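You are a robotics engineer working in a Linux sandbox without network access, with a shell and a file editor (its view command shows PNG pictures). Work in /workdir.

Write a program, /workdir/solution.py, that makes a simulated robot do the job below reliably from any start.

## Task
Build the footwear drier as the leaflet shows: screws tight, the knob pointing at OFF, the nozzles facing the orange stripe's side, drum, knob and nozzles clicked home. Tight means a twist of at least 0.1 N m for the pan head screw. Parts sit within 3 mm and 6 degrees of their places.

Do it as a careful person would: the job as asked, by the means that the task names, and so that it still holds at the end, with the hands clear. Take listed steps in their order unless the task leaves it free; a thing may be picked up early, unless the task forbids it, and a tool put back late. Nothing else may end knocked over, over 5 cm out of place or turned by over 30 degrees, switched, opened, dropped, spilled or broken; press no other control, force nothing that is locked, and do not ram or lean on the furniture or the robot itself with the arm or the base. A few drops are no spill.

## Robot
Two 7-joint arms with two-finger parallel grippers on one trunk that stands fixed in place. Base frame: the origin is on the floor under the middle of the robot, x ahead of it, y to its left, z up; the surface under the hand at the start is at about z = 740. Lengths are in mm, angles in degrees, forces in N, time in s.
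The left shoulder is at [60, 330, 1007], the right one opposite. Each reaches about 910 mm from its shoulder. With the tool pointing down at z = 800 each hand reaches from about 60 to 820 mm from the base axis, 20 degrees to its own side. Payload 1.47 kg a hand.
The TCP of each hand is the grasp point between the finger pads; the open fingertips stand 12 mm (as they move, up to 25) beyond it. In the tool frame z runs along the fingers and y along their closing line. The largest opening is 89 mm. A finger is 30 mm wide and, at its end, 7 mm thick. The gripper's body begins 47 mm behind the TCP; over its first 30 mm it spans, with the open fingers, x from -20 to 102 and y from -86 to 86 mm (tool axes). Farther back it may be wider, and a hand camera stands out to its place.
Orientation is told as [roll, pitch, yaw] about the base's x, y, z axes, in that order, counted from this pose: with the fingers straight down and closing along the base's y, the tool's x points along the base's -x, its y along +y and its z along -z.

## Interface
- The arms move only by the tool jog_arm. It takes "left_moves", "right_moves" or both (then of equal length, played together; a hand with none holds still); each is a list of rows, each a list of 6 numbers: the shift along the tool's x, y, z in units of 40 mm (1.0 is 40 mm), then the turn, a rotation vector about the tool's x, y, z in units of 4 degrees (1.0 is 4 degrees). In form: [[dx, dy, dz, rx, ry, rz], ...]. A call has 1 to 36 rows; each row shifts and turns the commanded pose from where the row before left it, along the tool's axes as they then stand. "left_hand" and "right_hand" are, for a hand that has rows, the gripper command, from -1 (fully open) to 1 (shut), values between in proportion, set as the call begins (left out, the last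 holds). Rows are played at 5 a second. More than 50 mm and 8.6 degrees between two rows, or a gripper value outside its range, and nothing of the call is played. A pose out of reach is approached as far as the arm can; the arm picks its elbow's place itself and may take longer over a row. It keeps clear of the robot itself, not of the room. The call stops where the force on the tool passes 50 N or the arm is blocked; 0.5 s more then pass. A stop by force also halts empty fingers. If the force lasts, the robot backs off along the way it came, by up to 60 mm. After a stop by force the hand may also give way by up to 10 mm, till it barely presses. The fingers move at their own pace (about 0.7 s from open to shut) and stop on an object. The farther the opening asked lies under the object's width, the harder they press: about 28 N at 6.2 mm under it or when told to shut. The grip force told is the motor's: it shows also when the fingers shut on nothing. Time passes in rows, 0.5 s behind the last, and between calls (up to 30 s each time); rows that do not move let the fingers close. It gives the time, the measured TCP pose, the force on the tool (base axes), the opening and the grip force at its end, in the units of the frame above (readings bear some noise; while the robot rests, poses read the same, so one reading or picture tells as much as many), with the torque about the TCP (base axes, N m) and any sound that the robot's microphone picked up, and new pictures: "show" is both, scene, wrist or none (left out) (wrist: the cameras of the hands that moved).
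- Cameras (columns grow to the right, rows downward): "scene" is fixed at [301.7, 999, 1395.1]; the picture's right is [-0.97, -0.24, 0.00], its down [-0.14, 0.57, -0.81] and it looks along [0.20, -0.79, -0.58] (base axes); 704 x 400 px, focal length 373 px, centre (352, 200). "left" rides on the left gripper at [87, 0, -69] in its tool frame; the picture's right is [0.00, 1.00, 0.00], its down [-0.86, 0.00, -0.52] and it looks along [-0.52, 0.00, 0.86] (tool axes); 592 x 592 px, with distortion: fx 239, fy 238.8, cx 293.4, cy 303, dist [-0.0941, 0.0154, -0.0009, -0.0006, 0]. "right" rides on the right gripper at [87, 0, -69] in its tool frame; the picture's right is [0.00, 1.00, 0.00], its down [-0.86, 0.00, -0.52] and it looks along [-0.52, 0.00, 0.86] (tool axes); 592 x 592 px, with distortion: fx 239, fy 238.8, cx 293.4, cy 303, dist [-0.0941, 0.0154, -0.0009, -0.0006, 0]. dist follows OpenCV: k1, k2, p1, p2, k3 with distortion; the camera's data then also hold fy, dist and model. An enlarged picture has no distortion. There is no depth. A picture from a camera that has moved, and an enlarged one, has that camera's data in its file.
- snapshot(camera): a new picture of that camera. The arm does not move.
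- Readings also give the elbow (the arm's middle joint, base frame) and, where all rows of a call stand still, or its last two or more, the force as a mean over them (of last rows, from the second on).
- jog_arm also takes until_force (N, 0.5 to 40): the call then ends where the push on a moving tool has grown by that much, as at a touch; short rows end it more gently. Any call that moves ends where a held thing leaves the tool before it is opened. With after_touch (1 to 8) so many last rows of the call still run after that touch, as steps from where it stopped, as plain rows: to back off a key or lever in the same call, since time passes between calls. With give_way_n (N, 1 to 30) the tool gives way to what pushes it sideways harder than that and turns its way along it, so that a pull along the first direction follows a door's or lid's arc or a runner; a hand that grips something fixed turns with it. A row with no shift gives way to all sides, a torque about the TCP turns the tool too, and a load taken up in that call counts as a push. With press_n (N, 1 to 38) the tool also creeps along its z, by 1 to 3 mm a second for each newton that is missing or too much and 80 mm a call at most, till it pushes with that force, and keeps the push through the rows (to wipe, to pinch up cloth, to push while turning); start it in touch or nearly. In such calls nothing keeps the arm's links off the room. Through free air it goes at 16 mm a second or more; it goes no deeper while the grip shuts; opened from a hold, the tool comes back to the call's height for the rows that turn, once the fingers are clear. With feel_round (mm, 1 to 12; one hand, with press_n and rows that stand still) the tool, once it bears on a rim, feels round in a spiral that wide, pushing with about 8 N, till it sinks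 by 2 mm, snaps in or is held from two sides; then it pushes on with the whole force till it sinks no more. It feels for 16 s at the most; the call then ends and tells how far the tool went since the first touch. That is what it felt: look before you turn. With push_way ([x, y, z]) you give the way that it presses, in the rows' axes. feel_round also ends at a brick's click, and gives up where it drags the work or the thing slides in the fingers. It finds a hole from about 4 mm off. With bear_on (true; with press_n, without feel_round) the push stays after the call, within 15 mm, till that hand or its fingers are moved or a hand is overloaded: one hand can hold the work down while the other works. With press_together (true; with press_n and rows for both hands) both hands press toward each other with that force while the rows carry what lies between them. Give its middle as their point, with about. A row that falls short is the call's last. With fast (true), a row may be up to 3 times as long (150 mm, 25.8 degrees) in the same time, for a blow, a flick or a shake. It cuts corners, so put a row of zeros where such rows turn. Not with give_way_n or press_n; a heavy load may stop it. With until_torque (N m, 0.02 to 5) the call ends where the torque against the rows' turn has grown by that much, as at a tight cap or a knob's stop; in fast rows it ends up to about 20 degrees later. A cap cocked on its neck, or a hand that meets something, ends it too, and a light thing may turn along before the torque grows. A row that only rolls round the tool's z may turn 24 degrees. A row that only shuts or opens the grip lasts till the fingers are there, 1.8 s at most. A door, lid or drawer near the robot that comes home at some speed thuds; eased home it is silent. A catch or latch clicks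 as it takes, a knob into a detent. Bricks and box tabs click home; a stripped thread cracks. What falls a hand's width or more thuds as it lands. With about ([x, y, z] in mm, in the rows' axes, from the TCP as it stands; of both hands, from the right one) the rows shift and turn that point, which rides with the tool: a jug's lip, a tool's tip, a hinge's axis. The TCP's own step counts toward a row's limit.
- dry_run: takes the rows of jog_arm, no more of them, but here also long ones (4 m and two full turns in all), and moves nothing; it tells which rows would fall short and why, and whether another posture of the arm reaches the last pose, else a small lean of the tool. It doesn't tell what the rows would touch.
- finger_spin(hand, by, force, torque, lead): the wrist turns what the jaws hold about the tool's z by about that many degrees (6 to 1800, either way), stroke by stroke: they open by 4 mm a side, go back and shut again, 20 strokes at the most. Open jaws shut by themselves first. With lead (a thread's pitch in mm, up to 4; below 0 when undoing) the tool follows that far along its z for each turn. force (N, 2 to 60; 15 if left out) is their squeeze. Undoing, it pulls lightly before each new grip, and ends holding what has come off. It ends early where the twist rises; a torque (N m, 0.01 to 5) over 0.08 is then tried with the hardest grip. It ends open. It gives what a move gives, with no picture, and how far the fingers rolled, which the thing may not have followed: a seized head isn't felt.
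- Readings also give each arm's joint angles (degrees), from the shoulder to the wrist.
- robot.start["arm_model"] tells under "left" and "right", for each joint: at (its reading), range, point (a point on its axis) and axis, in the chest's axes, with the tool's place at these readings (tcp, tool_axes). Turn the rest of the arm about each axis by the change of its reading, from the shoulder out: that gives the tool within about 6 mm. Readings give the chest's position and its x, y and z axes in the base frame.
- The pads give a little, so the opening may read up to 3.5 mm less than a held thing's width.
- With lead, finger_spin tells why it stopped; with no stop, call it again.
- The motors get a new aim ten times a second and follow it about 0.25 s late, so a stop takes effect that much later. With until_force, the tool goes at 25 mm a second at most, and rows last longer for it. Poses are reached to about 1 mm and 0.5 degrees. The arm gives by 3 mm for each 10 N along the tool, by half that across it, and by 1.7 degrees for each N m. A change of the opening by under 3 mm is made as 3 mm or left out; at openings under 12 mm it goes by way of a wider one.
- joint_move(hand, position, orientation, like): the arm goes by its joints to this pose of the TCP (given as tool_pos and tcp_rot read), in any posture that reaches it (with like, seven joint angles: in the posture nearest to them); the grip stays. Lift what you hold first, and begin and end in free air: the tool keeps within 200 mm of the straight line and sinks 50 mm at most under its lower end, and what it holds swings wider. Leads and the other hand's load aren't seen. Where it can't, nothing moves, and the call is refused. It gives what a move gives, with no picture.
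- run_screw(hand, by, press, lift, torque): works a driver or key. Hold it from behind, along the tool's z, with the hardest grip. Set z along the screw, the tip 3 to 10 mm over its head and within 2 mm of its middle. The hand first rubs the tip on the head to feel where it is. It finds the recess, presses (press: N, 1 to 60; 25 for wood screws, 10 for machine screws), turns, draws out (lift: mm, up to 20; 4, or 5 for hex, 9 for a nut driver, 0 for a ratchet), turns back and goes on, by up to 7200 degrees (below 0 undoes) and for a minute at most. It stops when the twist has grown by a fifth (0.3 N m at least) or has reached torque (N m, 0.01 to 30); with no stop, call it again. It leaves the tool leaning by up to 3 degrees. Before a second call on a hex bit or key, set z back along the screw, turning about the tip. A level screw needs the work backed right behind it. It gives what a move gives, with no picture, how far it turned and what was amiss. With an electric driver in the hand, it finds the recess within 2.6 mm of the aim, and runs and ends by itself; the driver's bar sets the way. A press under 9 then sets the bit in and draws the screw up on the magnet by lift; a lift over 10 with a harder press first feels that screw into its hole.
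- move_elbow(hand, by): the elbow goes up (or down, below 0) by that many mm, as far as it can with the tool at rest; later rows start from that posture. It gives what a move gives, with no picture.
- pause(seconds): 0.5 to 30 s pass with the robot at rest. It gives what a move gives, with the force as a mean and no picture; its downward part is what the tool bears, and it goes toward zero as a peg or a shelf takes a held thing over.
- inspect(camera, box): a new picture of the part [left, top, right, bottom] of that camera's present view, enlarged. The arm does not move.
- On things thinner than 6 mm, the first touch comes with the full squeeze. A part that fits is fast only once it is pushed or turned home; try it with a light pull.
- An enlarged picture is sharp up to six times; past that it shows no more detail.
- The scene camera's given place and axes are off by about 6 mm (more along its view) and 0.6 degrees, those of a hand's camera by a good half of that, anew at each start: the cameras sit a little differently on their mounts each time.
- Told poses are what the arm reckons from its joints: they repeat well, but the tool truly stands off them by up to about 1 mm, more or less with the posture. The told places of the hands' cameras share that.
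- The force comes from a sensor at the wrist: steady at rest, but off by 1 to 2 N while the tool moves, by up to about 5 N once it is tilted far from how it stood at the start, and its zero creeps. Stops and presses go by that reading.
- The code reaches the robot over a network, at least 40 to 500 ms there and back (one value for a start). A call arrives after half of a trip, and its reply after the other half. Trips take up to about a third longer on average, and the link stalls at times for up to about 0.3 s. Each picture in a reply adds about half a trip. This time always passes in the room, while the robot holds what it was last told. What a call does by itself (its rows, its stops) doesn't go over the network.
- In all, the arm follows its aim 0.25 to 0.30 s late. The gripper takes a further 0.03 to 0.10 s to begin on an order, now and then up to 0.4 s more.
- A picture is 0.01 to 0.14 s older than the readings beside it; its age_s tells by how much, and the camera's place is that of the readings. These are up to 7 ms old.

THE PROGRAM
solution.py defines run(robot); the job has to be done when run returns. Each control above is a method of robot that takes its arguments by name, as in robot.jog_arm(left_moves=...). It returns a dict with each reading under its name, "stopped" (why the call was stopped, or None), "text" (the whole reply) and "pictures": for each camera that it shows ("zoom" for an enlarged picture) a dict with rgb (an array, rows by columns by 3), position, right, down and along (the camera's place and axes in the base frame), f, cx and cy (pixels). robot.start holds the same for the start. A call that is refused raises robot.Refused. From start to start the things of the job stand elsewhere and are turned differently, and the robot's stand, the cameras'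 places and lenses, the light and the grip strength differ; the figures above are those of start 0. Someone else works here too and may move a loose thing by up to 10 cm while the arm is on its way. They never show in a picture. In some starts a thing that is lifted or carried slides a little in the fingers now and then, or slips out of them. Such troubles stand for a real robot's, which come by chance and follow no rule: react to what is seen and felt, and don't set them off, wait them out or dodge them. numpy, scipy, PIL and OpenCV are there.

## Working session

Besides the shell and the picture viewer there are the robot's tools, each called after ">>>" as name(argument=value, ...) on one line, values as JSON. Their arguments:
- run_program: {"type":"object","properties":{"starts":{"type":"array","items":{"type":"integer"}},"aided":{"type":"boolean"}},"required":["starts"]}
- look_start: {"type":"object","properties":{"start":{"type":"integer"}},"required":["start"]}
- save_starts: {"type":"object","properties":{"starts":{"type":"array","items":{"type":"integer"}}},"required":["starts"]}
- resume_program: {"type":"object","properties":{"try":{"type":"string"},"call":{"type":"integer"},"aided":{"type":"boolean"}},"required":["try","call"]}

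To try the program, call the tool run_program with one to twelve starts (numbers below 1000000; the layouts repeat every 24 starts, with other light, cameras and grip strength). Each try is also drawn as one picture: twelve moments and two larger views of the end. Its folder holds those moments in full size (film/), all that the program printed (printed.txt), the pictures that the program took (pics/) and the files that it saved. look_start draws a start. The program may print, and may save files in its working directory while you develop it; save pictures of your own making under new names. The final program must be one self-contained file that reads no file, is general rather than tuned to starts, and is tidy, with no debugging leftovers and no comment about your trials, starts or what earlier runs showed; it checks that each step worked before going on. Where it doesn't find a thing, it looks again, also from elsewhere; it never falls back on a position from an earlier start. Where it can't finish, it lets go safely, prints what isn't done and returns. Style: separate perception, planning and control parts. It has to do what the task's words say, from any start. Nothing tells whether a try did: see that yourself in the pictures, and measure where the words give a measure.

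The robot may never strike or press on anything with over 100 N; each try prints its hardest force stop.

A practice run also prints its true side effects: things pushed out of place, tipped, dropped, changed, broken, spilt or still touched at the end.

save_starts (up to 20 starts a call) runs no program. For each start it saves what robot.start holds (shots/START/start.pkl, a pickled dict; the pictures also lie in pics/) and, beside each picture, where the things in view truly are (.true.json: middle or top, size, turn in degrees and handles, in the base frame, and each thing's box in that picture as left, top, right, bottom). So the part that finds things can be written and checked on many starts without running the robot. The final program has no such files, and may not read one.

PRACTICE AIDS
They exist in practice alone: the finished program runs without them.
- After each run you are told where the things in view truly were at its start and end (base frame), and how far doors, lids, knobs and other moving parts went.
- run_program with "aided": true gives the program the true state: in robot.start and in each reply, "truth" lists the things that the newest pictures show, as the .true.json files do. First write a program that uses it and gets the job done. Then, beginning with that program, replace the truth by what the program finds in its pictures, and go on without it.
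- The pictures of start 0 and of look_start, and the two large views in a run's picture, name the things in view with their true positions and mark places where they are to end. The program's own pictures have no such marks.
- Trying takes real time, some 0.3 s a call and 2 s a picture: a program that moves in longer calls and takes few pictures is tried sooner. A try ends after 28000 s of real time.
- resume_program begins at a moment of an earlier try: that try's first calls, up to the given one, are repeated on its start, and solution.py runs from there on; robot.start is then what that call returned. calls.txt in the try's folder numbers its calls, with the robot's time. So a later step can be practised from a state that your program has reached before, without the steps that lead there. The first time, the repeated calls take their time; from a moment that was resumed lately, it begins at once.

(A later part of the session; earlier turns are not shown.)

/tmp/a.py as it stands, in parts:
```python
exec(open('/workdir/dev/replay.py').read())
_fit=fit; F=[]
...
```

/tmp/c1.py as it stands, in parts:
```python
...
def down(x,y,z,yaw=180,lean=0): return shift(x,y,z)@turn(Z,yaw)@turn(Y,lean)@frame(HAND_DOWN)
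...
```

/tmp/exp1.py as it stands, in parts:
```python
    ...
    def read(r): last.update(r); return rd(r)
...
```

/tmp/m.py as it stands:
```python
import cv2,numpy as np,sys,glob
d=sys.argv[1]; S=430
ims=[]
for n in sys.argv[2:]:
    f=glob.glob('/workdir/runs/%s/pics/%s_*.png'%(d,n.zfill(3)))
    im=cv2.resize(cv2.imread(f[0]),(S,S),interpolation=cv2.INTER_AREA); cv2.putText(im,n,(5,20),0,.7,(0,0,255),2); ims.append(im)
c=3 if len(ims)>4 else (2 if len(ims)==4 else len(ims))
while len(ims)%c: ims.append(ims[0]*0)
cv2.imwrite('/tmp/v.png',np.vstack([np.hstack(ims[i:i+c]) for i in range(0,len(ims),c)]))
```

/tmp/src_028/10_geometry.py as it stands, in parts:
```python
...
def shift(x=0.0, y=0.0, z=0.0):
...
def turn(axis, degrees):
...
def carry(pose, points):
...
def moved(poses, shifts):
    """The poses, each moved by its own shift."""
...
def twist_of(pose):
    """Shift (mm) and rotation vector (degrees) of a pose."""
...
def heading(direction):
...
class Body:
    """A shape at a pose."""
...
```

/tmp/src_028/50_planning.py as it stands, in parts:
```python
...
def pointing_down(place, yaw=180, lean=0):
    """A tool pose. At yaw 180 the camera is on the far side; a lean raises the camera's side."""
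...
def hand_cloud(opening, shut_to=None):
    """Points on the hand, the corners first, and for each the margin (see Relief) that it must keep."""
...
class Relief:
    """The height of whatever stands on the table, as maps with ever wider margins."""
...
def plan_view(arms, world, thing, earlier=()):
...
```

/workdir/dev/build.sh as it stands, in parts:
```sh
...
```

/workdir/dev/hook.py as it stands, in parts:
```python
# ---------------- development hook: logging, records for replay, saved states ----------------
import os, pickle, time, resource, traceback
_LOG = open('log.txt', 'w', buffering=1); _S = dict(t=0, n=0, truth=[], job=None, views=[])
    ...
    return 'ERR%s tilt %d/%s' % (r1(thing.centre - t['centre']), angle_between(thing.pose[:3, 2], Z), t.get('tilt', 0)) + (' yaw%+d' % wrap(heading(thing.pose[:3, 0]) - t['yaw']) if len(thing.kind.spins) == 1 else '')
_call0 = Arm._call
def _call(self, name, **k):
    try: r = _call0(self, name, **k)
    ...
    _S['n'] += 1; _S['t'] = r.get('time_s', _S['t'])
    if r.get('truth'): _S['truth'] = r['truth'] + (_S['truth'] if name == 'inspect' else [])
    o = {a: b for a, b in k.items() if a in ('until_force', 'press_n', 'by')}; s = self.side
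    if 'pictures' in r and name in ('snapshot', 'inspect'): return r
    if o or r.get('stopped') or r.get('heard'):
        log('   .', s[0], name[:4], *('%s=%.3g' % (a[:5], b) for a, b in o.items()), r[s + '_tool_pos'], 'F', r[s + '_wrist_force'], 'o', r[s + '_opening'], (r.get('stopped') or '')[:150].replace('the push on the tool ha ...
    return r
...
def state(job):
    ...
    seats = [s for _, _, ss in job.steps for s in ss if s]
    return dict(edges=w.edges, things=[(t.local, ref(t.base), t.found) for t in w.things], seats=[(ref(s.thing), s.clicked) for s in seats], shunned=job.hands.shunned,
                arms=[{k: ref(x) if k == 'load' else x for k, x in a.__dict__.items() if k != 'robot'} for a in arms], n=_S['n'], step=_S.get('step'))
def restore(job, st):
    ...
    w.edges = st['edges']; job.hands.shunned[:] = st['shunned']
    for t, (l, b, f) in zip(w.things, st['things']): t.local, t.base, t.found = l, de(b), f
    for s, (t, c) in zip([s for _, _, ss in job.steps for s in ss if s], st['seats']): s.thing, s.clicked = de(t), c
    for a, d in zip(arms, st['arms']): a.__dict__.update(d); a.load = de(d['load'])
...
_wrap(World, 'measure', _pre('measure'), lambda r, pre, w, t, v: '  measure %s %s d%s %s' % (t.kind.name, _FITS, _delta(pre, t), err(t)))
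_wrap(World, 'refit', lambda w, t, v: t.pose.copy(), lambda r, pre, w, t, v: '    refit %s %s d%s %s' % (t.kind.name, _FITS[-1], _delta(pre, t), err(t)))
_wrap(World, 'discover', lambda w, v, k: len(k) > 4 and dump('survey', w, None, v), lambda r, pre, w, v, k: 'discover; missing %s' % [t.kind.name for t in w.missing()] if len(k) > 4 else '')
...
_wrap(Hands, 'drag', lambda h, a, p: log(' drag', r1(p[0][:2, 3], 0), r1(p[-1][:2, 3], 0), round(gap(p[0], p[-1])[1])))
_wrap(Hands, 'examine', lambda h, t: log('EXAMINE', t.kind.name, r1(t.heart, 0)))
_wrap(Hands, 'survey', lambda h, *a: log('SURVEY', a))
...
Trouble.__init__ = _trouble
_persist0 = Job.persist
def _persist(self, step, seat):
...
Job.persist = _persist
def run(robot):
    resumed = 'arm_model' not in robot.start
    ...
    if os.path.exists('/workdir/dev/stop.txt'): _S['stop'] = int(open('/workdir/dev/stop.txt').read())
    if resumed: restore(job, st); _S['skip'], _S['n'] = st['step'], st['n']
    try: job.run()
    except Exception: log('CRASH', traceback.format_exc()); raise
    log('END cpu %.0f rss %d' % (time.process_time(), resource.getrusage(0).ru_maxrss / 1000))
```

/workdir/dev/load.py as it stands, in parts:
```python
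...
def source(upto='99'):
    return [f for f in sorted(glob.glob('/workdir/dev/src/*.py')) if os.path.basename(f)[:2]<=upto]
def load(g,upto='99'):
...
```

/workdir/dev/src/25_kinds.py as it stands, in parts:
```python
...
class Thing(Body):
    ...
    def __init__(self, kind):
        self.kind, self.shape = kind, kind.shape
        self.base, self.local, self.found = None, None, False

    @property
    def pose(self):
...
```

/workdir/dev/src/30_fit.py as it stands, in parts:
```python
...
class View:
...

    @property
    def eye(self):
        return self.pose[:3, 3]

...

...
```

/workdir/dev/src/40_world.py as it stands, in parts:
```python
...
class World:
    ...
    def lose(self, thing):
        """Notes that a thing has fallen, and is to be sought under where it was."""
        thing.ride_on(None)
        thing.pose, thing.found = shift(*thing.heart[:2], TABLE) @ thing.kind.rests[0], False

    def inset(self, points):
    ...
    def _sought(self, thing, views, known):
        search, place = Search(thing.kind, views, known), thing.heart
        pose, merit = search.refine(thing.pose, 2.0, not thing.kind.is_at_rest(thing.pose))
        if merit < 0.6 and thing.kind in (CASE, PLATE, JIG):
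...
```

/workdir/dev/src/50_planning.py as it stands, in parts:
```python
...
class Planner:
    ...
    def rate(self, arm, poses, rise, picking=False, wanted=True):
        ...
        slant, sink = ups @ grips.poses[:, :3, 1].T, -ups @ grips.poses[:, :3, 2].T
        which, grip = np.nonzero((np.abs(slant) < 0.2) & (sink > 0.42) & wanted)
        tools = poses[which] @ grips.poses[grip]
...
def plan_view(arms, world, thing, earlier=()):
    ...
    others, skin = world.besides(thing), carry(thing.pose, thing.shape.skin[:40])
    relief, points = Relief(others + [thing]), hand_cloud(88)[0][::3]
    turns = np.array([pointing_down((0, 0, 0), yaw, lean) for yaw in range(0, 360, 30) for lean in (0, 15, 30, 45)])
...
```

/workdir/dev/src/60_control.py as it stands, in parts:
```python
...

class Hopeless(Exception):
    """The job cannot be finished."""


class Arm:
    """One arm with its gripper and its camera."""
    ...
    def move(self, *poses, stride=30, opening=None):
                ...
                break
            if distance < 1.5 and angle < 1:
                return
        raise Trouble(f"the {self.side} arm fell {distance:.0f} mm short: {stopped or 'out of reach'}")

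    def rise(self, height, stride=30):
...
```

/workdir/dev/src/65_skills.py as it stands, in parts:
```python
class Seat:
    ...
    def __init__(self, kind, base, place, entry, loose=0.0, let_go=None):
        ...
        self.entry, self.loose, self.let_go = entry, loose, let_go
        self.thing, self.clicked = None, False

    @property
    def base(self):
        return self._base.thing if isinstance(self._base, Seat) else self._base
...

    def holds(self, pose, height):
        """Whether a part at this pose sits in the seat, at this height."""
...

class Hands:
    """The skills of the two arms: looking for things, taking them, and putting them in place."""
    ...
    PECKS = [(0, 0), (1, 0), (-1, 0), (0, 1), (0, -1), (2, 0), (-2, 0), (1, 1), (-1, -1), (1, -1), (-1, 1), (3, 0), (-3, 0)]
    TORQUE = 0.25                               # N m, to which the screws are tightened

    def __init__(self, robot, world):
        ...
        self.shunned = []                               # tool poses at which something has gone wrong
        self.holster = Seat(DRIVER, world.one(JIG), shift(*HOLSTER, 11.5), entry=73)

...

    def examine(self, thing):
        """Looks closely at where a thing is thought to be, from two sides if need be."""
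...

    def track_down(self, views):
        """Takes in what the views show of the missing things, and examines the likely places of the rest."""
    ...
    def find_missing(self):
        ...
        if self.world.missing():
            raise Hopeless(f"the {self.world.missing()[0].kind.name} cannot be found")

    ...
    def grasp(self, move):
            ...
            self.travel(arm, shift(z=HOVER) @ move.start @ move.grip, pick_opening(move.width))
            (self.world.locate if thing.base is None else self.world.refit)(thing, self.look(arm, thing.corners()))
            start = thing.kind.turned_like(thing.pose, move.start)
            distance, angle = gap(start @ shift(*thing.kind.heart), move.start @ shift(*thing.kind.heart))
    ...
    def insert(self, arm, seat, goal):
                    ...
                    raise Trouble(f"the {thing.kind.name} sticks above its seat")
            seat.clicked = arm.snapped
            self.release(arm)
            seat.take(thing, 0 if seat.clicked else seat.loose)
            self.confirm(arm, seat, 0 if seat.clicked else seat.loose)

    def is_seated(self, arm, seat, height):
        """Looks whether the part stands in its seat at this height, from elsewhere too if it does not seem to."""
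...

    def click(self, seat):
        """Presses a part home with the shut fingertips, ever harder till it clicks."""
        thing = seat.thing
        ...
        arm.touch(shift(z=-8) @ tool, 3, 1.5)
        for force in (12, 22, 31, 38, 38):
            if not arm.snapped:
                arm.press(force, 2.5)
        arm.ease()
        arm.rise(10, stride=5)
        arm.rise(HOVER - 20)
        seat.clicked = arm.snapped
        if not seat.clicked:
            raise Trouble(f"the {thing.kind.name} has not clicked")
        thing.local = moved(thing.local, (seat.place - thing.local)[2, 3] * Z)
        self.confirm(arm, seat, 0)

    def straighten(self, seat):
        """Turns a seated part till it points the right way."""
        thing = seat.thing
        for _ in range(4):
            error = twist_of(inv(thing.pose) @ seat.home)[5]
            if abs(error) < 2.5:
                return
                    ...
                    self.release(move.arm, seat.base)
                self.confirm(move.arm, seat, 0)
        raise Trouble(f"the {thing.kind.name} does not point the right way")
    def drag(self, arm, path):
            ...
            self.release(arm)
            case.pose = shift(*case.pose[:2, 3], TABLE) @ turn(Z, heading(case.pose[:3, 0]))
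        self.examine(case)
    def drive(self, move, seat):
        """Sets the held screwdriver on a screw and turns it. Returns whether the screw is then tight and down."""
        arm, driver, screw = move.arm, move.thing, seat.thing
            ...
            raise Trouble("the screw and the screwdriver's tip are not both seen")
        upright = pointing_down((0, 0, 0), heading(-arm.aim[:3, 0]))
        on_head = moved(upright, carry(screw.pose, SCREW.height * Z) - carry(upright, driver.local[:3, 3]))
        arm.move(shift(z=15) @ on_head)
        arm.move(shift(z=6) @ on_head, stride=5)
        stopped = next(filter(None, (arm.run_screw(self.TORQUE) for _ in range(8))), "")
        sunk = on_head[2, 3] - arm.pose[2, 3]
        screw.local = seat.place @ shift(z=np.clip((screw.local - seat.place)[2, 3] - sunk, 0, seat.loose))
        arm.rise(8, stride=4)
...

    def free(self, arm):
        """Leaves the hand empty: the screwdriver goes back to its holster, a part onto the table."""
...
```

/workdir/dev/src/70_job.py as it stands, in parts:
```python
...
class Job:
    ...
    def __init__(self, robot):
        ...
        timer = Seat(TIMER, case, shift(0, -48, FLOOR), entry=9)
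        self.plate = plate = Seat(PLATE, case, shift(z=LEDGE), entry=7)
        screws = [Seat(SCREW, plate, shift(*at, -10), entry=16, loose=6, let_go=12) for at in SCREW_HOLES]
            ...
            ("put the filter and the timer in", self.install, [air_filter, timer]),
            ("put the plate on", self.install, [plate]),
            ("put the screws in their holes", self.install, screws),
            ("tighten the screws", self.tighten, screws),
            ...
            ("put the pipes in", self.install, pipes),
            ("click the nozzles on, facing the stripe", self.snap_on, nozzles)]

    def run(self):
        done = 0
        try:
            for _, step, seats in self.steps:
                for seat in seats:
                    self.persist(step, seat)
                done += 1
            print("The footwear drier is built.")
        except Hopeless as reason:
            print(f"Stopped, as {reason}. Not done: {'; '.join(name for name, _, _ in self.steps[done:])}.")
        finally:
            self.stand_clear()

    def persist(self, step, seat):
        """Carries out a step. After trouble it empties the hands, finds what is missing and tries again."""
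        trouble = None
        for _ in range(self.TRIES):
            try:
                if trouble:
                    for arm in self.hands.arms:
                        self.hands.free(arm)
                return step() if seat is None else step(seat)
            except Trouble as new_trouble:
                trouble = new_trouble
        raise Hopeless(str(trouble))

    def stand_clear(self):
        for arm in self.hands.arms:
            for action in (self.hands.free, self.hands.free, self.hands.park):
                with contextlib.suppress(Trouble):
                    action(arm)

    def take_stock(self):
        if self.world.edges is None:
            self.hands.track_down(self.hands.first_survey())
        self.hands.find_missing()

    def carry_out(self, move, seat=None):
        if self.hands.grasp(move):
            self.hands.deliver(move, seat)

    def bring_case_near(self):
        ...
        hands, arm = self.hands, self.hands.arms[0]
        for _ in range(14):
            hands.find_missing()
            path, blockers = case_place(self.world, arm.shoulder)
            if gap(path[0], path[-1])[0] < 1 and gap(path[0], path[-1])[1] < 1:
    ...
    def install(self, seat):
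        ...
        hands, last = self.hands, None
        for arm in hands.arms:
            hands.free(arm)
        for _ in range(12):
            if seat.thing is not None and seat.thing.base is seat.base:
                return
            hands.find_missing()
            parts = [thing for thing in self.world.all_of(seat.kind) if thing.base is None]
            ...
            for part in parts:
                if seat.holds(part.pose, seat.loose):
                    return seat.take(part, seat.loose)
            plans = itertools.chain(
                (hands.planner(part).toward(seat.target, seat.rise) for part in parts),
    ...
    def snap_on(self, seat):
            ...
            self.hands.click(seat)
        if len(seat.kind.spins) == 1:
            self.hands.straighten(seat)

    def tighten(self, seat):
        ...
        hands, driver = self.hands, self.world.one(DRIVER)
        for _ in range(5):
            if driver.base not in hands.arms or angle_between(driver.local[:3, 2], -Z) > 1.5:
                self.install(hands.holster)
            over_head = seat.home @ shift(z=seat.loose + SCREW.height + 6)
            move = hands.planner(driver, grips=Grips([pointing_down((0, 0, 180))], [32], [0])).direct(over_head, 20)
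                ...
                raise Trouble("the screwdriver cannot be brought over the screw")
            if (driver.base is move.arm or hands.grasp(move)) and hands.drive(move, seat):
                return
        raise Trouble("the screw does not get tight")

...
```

```bash
cd /workdir && cat > dev/edit.py <<'E'
import glob
def _files(p): return [p] if '/' in p else glob.glob('/workdir/dev/src/'+p+'*')+sorted(glob.glob('/workdir/dev/src/*.py'))
def _find(p,a):
    for f in _files(p):
        s=open(f).read()
        if s.count(a)==1: return f,s
        if s.count(a)>1: break
    print('EDIT FAILED',p,s.count(a),repr(a[:150])); return None,None
def edit(p,*pairs):
    for a,b in pairs:
        f,s=_find(p,a)
        if f: open(f,'w').write(s.replace(a,b))
def cut(p,start,end,new):
    f,s=_find(p,start)
    if not f: return
    a=s.index(start); b=s.find(end,a+1) if end else len(s)
    if b<0: return print('CUT END FAILED',repr(end))
    open(f,'w').write(s[:a]+new+s[b:])
E
python3 - <<'E'
import sys; sys.path.insert(0,'/workdir/dev')
from edit import *
edit('40',
('''        search, place = Search(thing.kind, views, known), thing.heart
''','''        riders = [Body(other.shape, inv(thing.pose) @ other.pose) for other in self.besides()
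                  if other is not thing and other.rides_on(thing)]
        search, place = Search(thing.kind, views, known, riders), thing.heart
'''),
('''        self.base, self.local, self.found = None, None, False
''','''        self.base, self.local, self.found = None, None, False
        self.fast = False                       # whether it has been clicked or screwed home
'''),
('''        thing.ride_on(None)
        thing.pose, thing.found = shift(*thing.heart[:2], TABLE) @ thing.kind.rests[0], False
''','''        for rider in self.things:
            if rider.base is thing:
                self.lose(rider)
        thing.ride_on(None)
        thing.pose, thing.found = shift(*thing.heart[:2], TABLE) @ thing.kind.rests[0], False
'''))
edit('60',
('''            if distance < 1.5 and angle < 1:
                return
        raise Trouble(f"the {self.side} arm fell {distance:.0f} mm short: {stopped or 'out of reach'}")''',
'''            if distance < 1.5 and angle < 1:
                return
        if stopped or distance > 3.5 or angle > 2:
            raise Trouble(f"the {self.side} arm fell {distance:.0f} mm short: {stopped or 'out of reach'}")'''),
('''class Hopeless(Exception):
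    """The job cannot be finished."""


''',''))
edit('50',
('''        which, grip = np.nonzero((np.abs(slant) < 0.2) & (sink > 0.42) & wanted)''',
'''        steepest = 0.2 if self.kind.is_at_rest(poses[0]) else 0.4
        which, grip = np.nonzero((np.abs(slant) < steepest) & (sink > 0.42) & wanted)'''),
('''    relief, points = Relief(others + [thing]), hand_cloud(88)[0][::3]''','''    relief, points = Relief(world.besides() + [thing]), hand_cloud(88)[0][::3]'''))
cut('65','        self.thing, self.clicked = None, False\n\n    @property\n    def base','    @property\n    def home','''        self.thing, self.sunk = None, 0.0       # the part in it, and how far that has been screwed in

    @property
    def base(self):
        return self._base.thing if isinstance(self._base, Seat) else self._base

    @property
    def is_filled(self):
        return self.thing is not None and self.thing.base is self.base is not None

''')
cut('65','    def holds(self, pose, height)','class Hands','''    def holds(self, thing):
        """Whether a part sits in the seat, loose or fast."""
        error = twist_of(inv(self.home) @ self.kind.turned_like(thing.pose, self.home))
        return norm(error[:2]) < 3 and -4 < error[2] < self.loose + 4 and norm(error[3:5]) < (12 if self.let_go else 6)

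    def take(self, thing):
        """Notes that the part is in the seat. One that can turn there keeps its heading."""
        yaw = twist_of(inv(self.home) @ thing.pose)[5] if self.kind in (KNOB, NOZZLE) else 0
        self.thing, thing.base = thing, self.base
        thing.local = self.place @ shift(z=0 if thing.fast else self.loose - self.sunk) @ turn(Z, yaw)


''')
cut('65','    def examine(self, thing)','    def track_down','''    def overlook(self, thing, earlier, *clouds):
        """Views of a thing from a good side, other than that of the earlier views."""
        arm, tool = plan_view(self.arms, self.world, thing, [view.eye for view in earlier])
        if arm is None:
            return []
        self.travel(arm, tool, Arm.WIDEST)
        return self.look(arm, *clouds or [thing.corners()])

    def examine(self, thing):
        """Looks closely at where a thing is thought to be, from two sides if it is large or in doubt."""
        views = self.overlook(thing, [])
        if views and (thing.kind in (CASE, PLATE) or self.world.locate(thing, views) < World.SURE):
            self.world.locate(thing, views + self.overlook(thing, views))

''')
edit('65',
('''            raise Hopeless(f"the {self.world.missing()[0].kind.name} cannot be found")''','''            raise Trouble(f"the {self.world.missing()[0].kind.name} cannot be found")'''),
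('''            (self.world.locate if thing.base is None else self.world.refit)(thing, self.look(arm, thing.corners()))
''','''            views = self.look(arm, thing.corners())
            if thing.base is None:
                self.world.locate(thing, views)
            elif not self.world.refit(thing, views):
                raise Trouble(f"the {thing.kind.name} is not where it was")
'''),
('''            seat.clicked = arm.snapped
            self.release(arm)
            seat.take(thing, 0 if seat.clicked else seat.loose)
            self.confirm(arm, seat, 0 if seat.clicked else seat.loose)
''','''            thing.fast = arm.snapped
            self.release(arm)
            seat.take(thing)
            self.confirm(arm, seat)
'''))
cut('65','    def is_seated(self','    def click(self','''    def is_seated(self, seat, views):
        """Whether the views show the part in its seat. If they do not seem to, it is looked at from two more sides."""
        thing = seat.thing
        for attempt in range(3):
            if attempt:
                views = self.overlook(thing, views) + views[:2 * (attempt - 1)]
            before = thing.local
            seated = self.world.measure(thing, views) and seat.holds(thing)
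            thing.local = thing.local if seated else before
            seat.take(thing)
            if seated:
                return True
        return False

    def confirm(self, arm, seat):
        if not self.is_seated(seat, self.look(arm, seat.thing.corners())):
            raise Trouble(f"the {seat.kind.name} is not in its seat")

    def check(self, stand, seats):
        """Looks whether the case or the jig is still in its place, and all that shows of the parts seated on it."""
        def showing():
            return (seat for seat in seats
                    if seat.is_filled and seat.thing.rides_on(stand) and not self.world.is_covered(seat.thing))

        views = self.overlook(stand, [], stand.corners(), *(seat.thing.corners() for seat in showing()))
        plate = self.world.one(PLATE)
        if not self.world.refit(plate if plate.base is stand else stand, views[:1]):
            self.examine(stand)
        for seat in showing():
            thing = seat.thing
            zooms = sorted((view for view in views[1:] if view.frames(thing.corners()).all()), key=lambda view: view.focal)
            if stand.found and not self.is_seated(seat, views[:1] + zooms[-1:]):
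                thing.ride_on(None)
                self.examine(thing)

''')
cut('65','        for force in (12, 22, 31, 38, 38)','    def straighten','''        for force in (12, 22, 31, 38, 38):
            if not arm.snapped:
                arm.press(force, 2.5)
        arm.ease()
        sunk = tool[2, 3] - arm.pose[2, 3]
        arm.rise(10, stride=5)
        arm.rise(HOVER - 20)
        thing.fast = arm.snapped or (thing in self.pressed and sunk > seat.loose - 2)
        self.pressed.append(thing)
        seat.take(thing)
        self.confirm(arm, seat)
        if not thing.fast:
            raise Trouble(f"the {thing.kind.name} has not clicked")

''')
edit('65',
('''        """Presses a part home with the shut fingertips, ever harder till it clicks."""''',
'''        """Presses a part home with the shut fingertips till it clicks, or for a second time with all force."""'''),
('''        self.holster =''','''        self.pressed = []                               # the parts that have been pressed home
        self.holster ='''),
('''            if abs(error) < 2.5:''','''            if abs(error) < 3:'''),
('''                self.confirm(move.arm, seat, 0)''','''                self.confirm(move.arm, seat)'''),
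('''            case.pose = shift(*case.pose[:2, 3], TABLE) @ turn(Z, heading(case.pose[:3, 0]))''','''            case.pose = upright(case.pose)'''),
('''        upright = pointing_down((0, 0, 0), heading(-arm.aim[:3, 0]))
        on_head = moved(upright, carry(screw.pose, SCREW.height * Z) - carry(upright, driver.local[:3, 3]))
''','''        seat.take(screw)
        plumb = pointing_down((0, 0, 0), heading(-arm.aim[:3, 0]))
        on_head = moved(plumb, carry(screw.pose, SCREW.height * Z) - carry(plumb, driver.local[:3, 3]))
'''))
cut('65','        sunk = on_head[2, 3] - arm.pose[2, 3]\n        screw.local','    def free(self','''        lowest = arm.pose
        arm.rise(8, stride=4)
        arm.rise(22)
        views = self.look(arm, np.vstack([screw.corners(), driver.pose[:3, 3] + 30 * Z]))
        self.world.refit_held(driver, views)
        proud = carry(inv(seat.home) @ lowest, driver.local[:3, 3])[2] + self.RECESS - SCREW.height
        seat.sunk = np.clip(seat.loose - proud, 0, seat.loose)
        seat.take(screw)
        screw.fast = self.world.measure(screw, views) and "grown" in stopped and proud < 2.5
        seat.take(screw)

''')
edit('65',('''Returns whether the screw is then tight and down."""''','''The screw is fast if it is then tight and down."""'''),
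('''    TORQUE = 0.25                               # N m, to which the screws are tightened
''','''    TORQUE, RECESS = 0.25, 5                    # N m to which a screw is tightened; how deep the driver sits in its head
'''))
edit('70',
('''        self.plate = plate = Seat''','''        plate = Seat'''),
('''            ("put the plate on", self.install, [plate]),
''','''            ("check the inside", self.check_inside, [None]),
            ("put the plate on", self.install, [plate]),
'''),
('''self.snap_on, nozzles)]
''','''self.snap_on, nozzles),
            ("check the drier", self.check_last, [None])]
        self.seats = [seat for _, _, seats in self.steps for seat in seats if seat]
        self.inner_seats = self.seats[:self.seats.index(plate)]
'''))
cut('70','    def run(self):','    def stand_clear','''    def run(self):
        """Goes through the steps. After trouble it looks what is amiss and starts over, passing what is still done."""
        troubles, at = collections.Counter(), (0, None)
        while True:
            try:
                if troubles:
                    self.recover()
                for index, (_, step, seats) in enumerate(self.steps):
                    for seat in seats:
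                        at = index, seat
                        self.do(step, seat)
                print("The footwear drier is built.")
                break
            except Trouble as trouble:
                troubles[at] += 1
                if troubles[at] >= self.TRIES:
                    print(f"Stopped, as {trouble}. Not done: {'; '.join(step[0] for step in self.steps[at[0]:])}.")
                    break
        self.stand_clear()

    @staticmethod
    def do(step, seat):
        return step() if seat is None else step(seat)

    def recover(self):
        for arm in self.hands.arms:
            self.hands.free(arm)
        if any(seat.is_filled for seat in self.inner_seats) or self.world.one(CASE).found:
            self.hands.check(self.world.one(CASE), self.seats)
        if self.hands.holster.is_filled and self.world.one(PLATE).base is not None:
            self.hands.check(self.world.one(JIG), self.seats)

    def check_inside(self):
        if self.world.one(PLATE).base is None:
            self.check(self.world.one(CASE), self.inner_seats)

    def check_last(self):
        self.check(self.world.one(JIG), [self.hands.holster])
        self.check(self.world.one(CASE), self.seats)
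        for seat in self.seats:
            if seat.kind in (KNOB, NOZZLE):
                self.hands.straighten(seat)

    def check(self, stand, seats):
        self.hands.check(stand, seats)
        for seat in seats:
            if not seat.is_filled:
                raise Trouble(f"the {seat.kind.name} has left its seat")

''')
edit('70',
('''        for _ in range(14):
            hands.find_missing()
''','''        for _ in range(14 if self.world.one(PLATE).base is None else 0):
            hands.find_missing()
'''),
('''        for arm in hands.arms:
            hands.free(arm)
        for _ in range(12):
            if seat.thing is not None and seat.thing.base is seat.base:
                return
''','''        for arm in () if seat.is_filled else hands.arms:
            hands.free(arm)
        for _ in range(12):
            if seat.is_filled:
                return
'''),
('''                if seat.holds(part.pose, seat.loose):
                    return seat.take(part, seat.loose)
''','''                if seat.holds(part):
                    return seat.take(part)
'''),
('''        if not seat.clicked:
''','''        if not seat.thing.fast:
'''),
('''        if len(seat.kind.spins) == 1:
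            self.hands.straighten''','''        if seat.kind in (KNOB, NOZZLE):
            self.hands.straighten'''),
('''        for _ in range(5):
            if driver.base not in''','''        for _ in range(5):
            if seat.thing.fast:
                return
            if driver.base not in'''),
('''            if (driver.base is move.arm or hands.grasp(move)) and hands.drive(move, seat):
                return
''','''            if driver.base is move.arm or hands.grasp(move):
                hands.drive(move, seat)
'''),
('''    def carry_out(self, move, seat=None):
        if self.hands.grasp(move):
''','''    def carry_out(self, move, seat=None):
        if self.hands.grasp(move):
            move.thing.fast = False
'''))
# ---- hook
H='/workdir/dev/hook.py'
edit(H,
("things=[(t.local, ref(t.base), t.found) for t in w.things], seats=[(ref(s.thing), s.clicked) for s in seats]","things=[(t.local, ref(t.base), t.found, dict(fast=t.fast)) for t in w.things], seats=[(ref(s.thing), s.sunk) for s in seats]"),
("for t, (l, b, f) in zip(w.things, st['things']): t.local, t.base, t.found = l, de(b), f","for t, (l, b, f, m) in zip(w.things, st['things']): t.local, t.base, t.found, t.fast = l, de(b), f, m['fast']"),
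("s.thing, s.clicked = de(t), c","s.thing, s.sunk = de(t), c"),
("    if r.get('truth'): _S['truth'] = r['truth'] + (_S['truth'] if name == 'inspect' else [])\n",
"""    if r.get('truth'): _S['truth'] = r['truth'] + (_S['truth'] if name == 'inspect' else [])
    if name == 'snapshot': _strays(r.get('truth') or [])
    if name not in ('snapshot', 'inspect'):
        print(_S['n'], _S['t'], name, self.side[0], {a: len(b) if a.endswith('moves') else b for a, b in k.items()}, *(r.get(self.side + '_' + a) for a in ('tool_pos', 'tcp_rot', 'wrist_force', 'opening', 'joint angles', 'elbow')), r.get('stopped'), r.get('heard'), [l for l in r.get('text', '').splitlines() if not re.match(r'[a-z_ ]+: ', l)], file=_CALLS)
"""),
("_call0 = Arm._call\n","""_CALLS = open('calls.log', 'w', buffering=1); _SEEN = set()
def _strays(truth):
    w = _S['job'].world
    for t in truth:
        c = [x for x in w.things if x.kind is _NAMES.get(t['name']) and x.local is not None]
        if c and len(c) == len(w.all_of(c[0].kind)):
            x = min(c, key=lambda x: norm(x.centre - t['centre'])); key = (t['name'], *np.round(np.array(t['centre']) / 10))
            if norm(x.centre - t['centre']) > 7 and key not in _SEEN: _SEEN.add(key); log('STRAY', t['name'], 'is', r1(t['centre'], 0), 'tilt', t.get('tilt'), 'yaw', t['yaw'], 'believed', r1(x.centre, 0), 'held' if isinstance(x.base, Arm) else 'seated' if x.base else 'loose')
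_call0 = Arm._call
"""),
("import os, pickle,","import os, re, pickle,"),
("(r.get('stopped') or '')[:150].replace('the push on the tool has grown', 'TOUCH')","'TOUCH' if 'as much as was asked' in (r.get('stopped') or '') else (r.get('stopped') or '')[:90]"),
("'    refit %s %s d%s %s' % (t.kind.name, _FITS[-1]","'    refit %s %s %s d%s %s' % (t.kind.name, r, _FITS[-1]"),
("_wrap(Hands, 'examine'","_wrap(Hands, 'check', lambda h, t, s: log('CHECK', t.kind.name))\n_wrap(Hands, 'drive', None, lambda r, pre, h, m, s: '  driven fast %s sunk %.1f' % (s.thing.fast, s.sunk))\n_wrap(Hands, 'examine'"))
cut(H,'_persist0 = Job.persist','def run(robot)','''_do0 = Job.do
def _do(self, step, seat):
    index = [(s, x) for _, s, xs in self.steps for x in xs].index((step, seat)); _S['step'] = index
    if index > _S.get('stop', 99): raise KeyboardInterrupt
    if index > _S.get('far', -1):
        _S['far'] = index
        log('STEP', index, step.__name__, seat.kind.name if seat else '', 'cpu %.0f rss %d' % (time.process_time(), resource.getrusage(0).ru_maxrss / 1000))
        dump('step%d' % index, self.world, None, [])
    return _do0(step, seat)
Job.do = _do
''')
edit(H,("_S['skip'], _S['n'] = st['step'], st['n']","_S['far'], _S['n'] = st['step'] - 1, st['n']"),
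("    except Exception: log('CRASH'","    except KeyboardInterrupt: pass\n    except Exception: log('CRASH'"))
E
dev/build.sh dev/hook.py; python3 -m pyflakes solution.py 2>&1 | head; python3 /tmp/a.py 2>&1 | tail -11
```

```text
2532 solution.py
python3.13: No module named pyflakes
435 0.76 [0.29, 0.57] on case False [-1.3, 0.1, -0.3, 0.2, -0.0] [0.8, -0.5, -0.9, -0.0, 0.0] 3.3
381 False 0.14 0.7 [0.72, 0.16] on case True [-0.0, 0.5, -0.7, 0.6, 0.0] 1.7
408 False 0.12 0.76 [0.62, 0.1] on case True [1.6, 0.8, -0.1, -0.7, 0.0] 1.5
637 False 0.14 0.63 [0.58, 0.12] on case True [-3.6, 0.2, 0.4, -1.3, 0.0] 1.7
729 False 0.17 0.71 [0.6, 0.18] on case True [-1.8, 0.7, -0.6, -0.5, 0.0] 1.9
957 False 0.15 0.61 [0.53, 0.15] on case True [0.6, -0.5, 0.8, -0.8, 0.0] 6.7
1026 False 0.21 0.65 [0.53, 0.21] on case True [0.0, 1.1, 0.2, -0.5, 0.0] 2.4
192 False 0.16 0.59 [-0.5, -0.7, 0.5, -0.5, 0.0] 2.1
256 False 0.27 0.68 [0.3, 0.9, 0.5, -0.5, 0.0] 1.7
333 False 0.19 0.66 [-0.5, -0.3, 0.7, -0.4, 0.0] 2.2
357 False 0.24 0.63 [-0.7, -0.3, 0.5, -0.5, 0.0] 2.0
```

```bash
cd /workdir && python3 - <<'E'
import sys; sys.path.insert(0,'/workdir/dev')
from edit import *
cut('70','    def recover(self)','    def check_last','''    def recover(self):
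        for arm in self.hands.arms:
            self.hands.free(arm)
        if self.world.one(CASE).found:
            self.hands.check(self.world.one(CASE), self.outer_seats if self.is_closed() else self.inner_seats)
        if self.hands.holster.is_filled and self.is_closed():
            self.hands.check(self.world.one(JIG), [self.hands.holster])

    def is_closed(self):
        """Whether the plate lies on the case, well or badly."""
        return self.world.one(PLATE).found and self.world.one(PLATE).heart[2] > TABLE + 30

    def check_inside(self):
        if not self.is_closed():
            self.check(self.world.one(CASE), self.inner_seats)

''')
edit('70',('''        self.seats = [seat for _, _, seats in self.steps for seat in seats if seat]
        self.inner_seats = self.seats[:self.seats.index(plate)]
''','''        self.inner_seats = [motor, drum, *heaters, air_filter, timer]
        self.outer_seats = [plate, *screws, pod, knob, *pipes, *nozzles]
'''),
('''        self.check(self.world.one(CASE), self.seats)
        for seat in self.seats:''','''        self.check(self.world.one(CASE), self.outer_seats)
        for seat in self.outer_seats:'''),
('''range(14 if self.world.one(PLATE).base is None else 0)''','''range(0 if self.is_closed() else 14)'''))
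E
dev/build.sh dev/hook.py
```

```text
2536 solution.py
```

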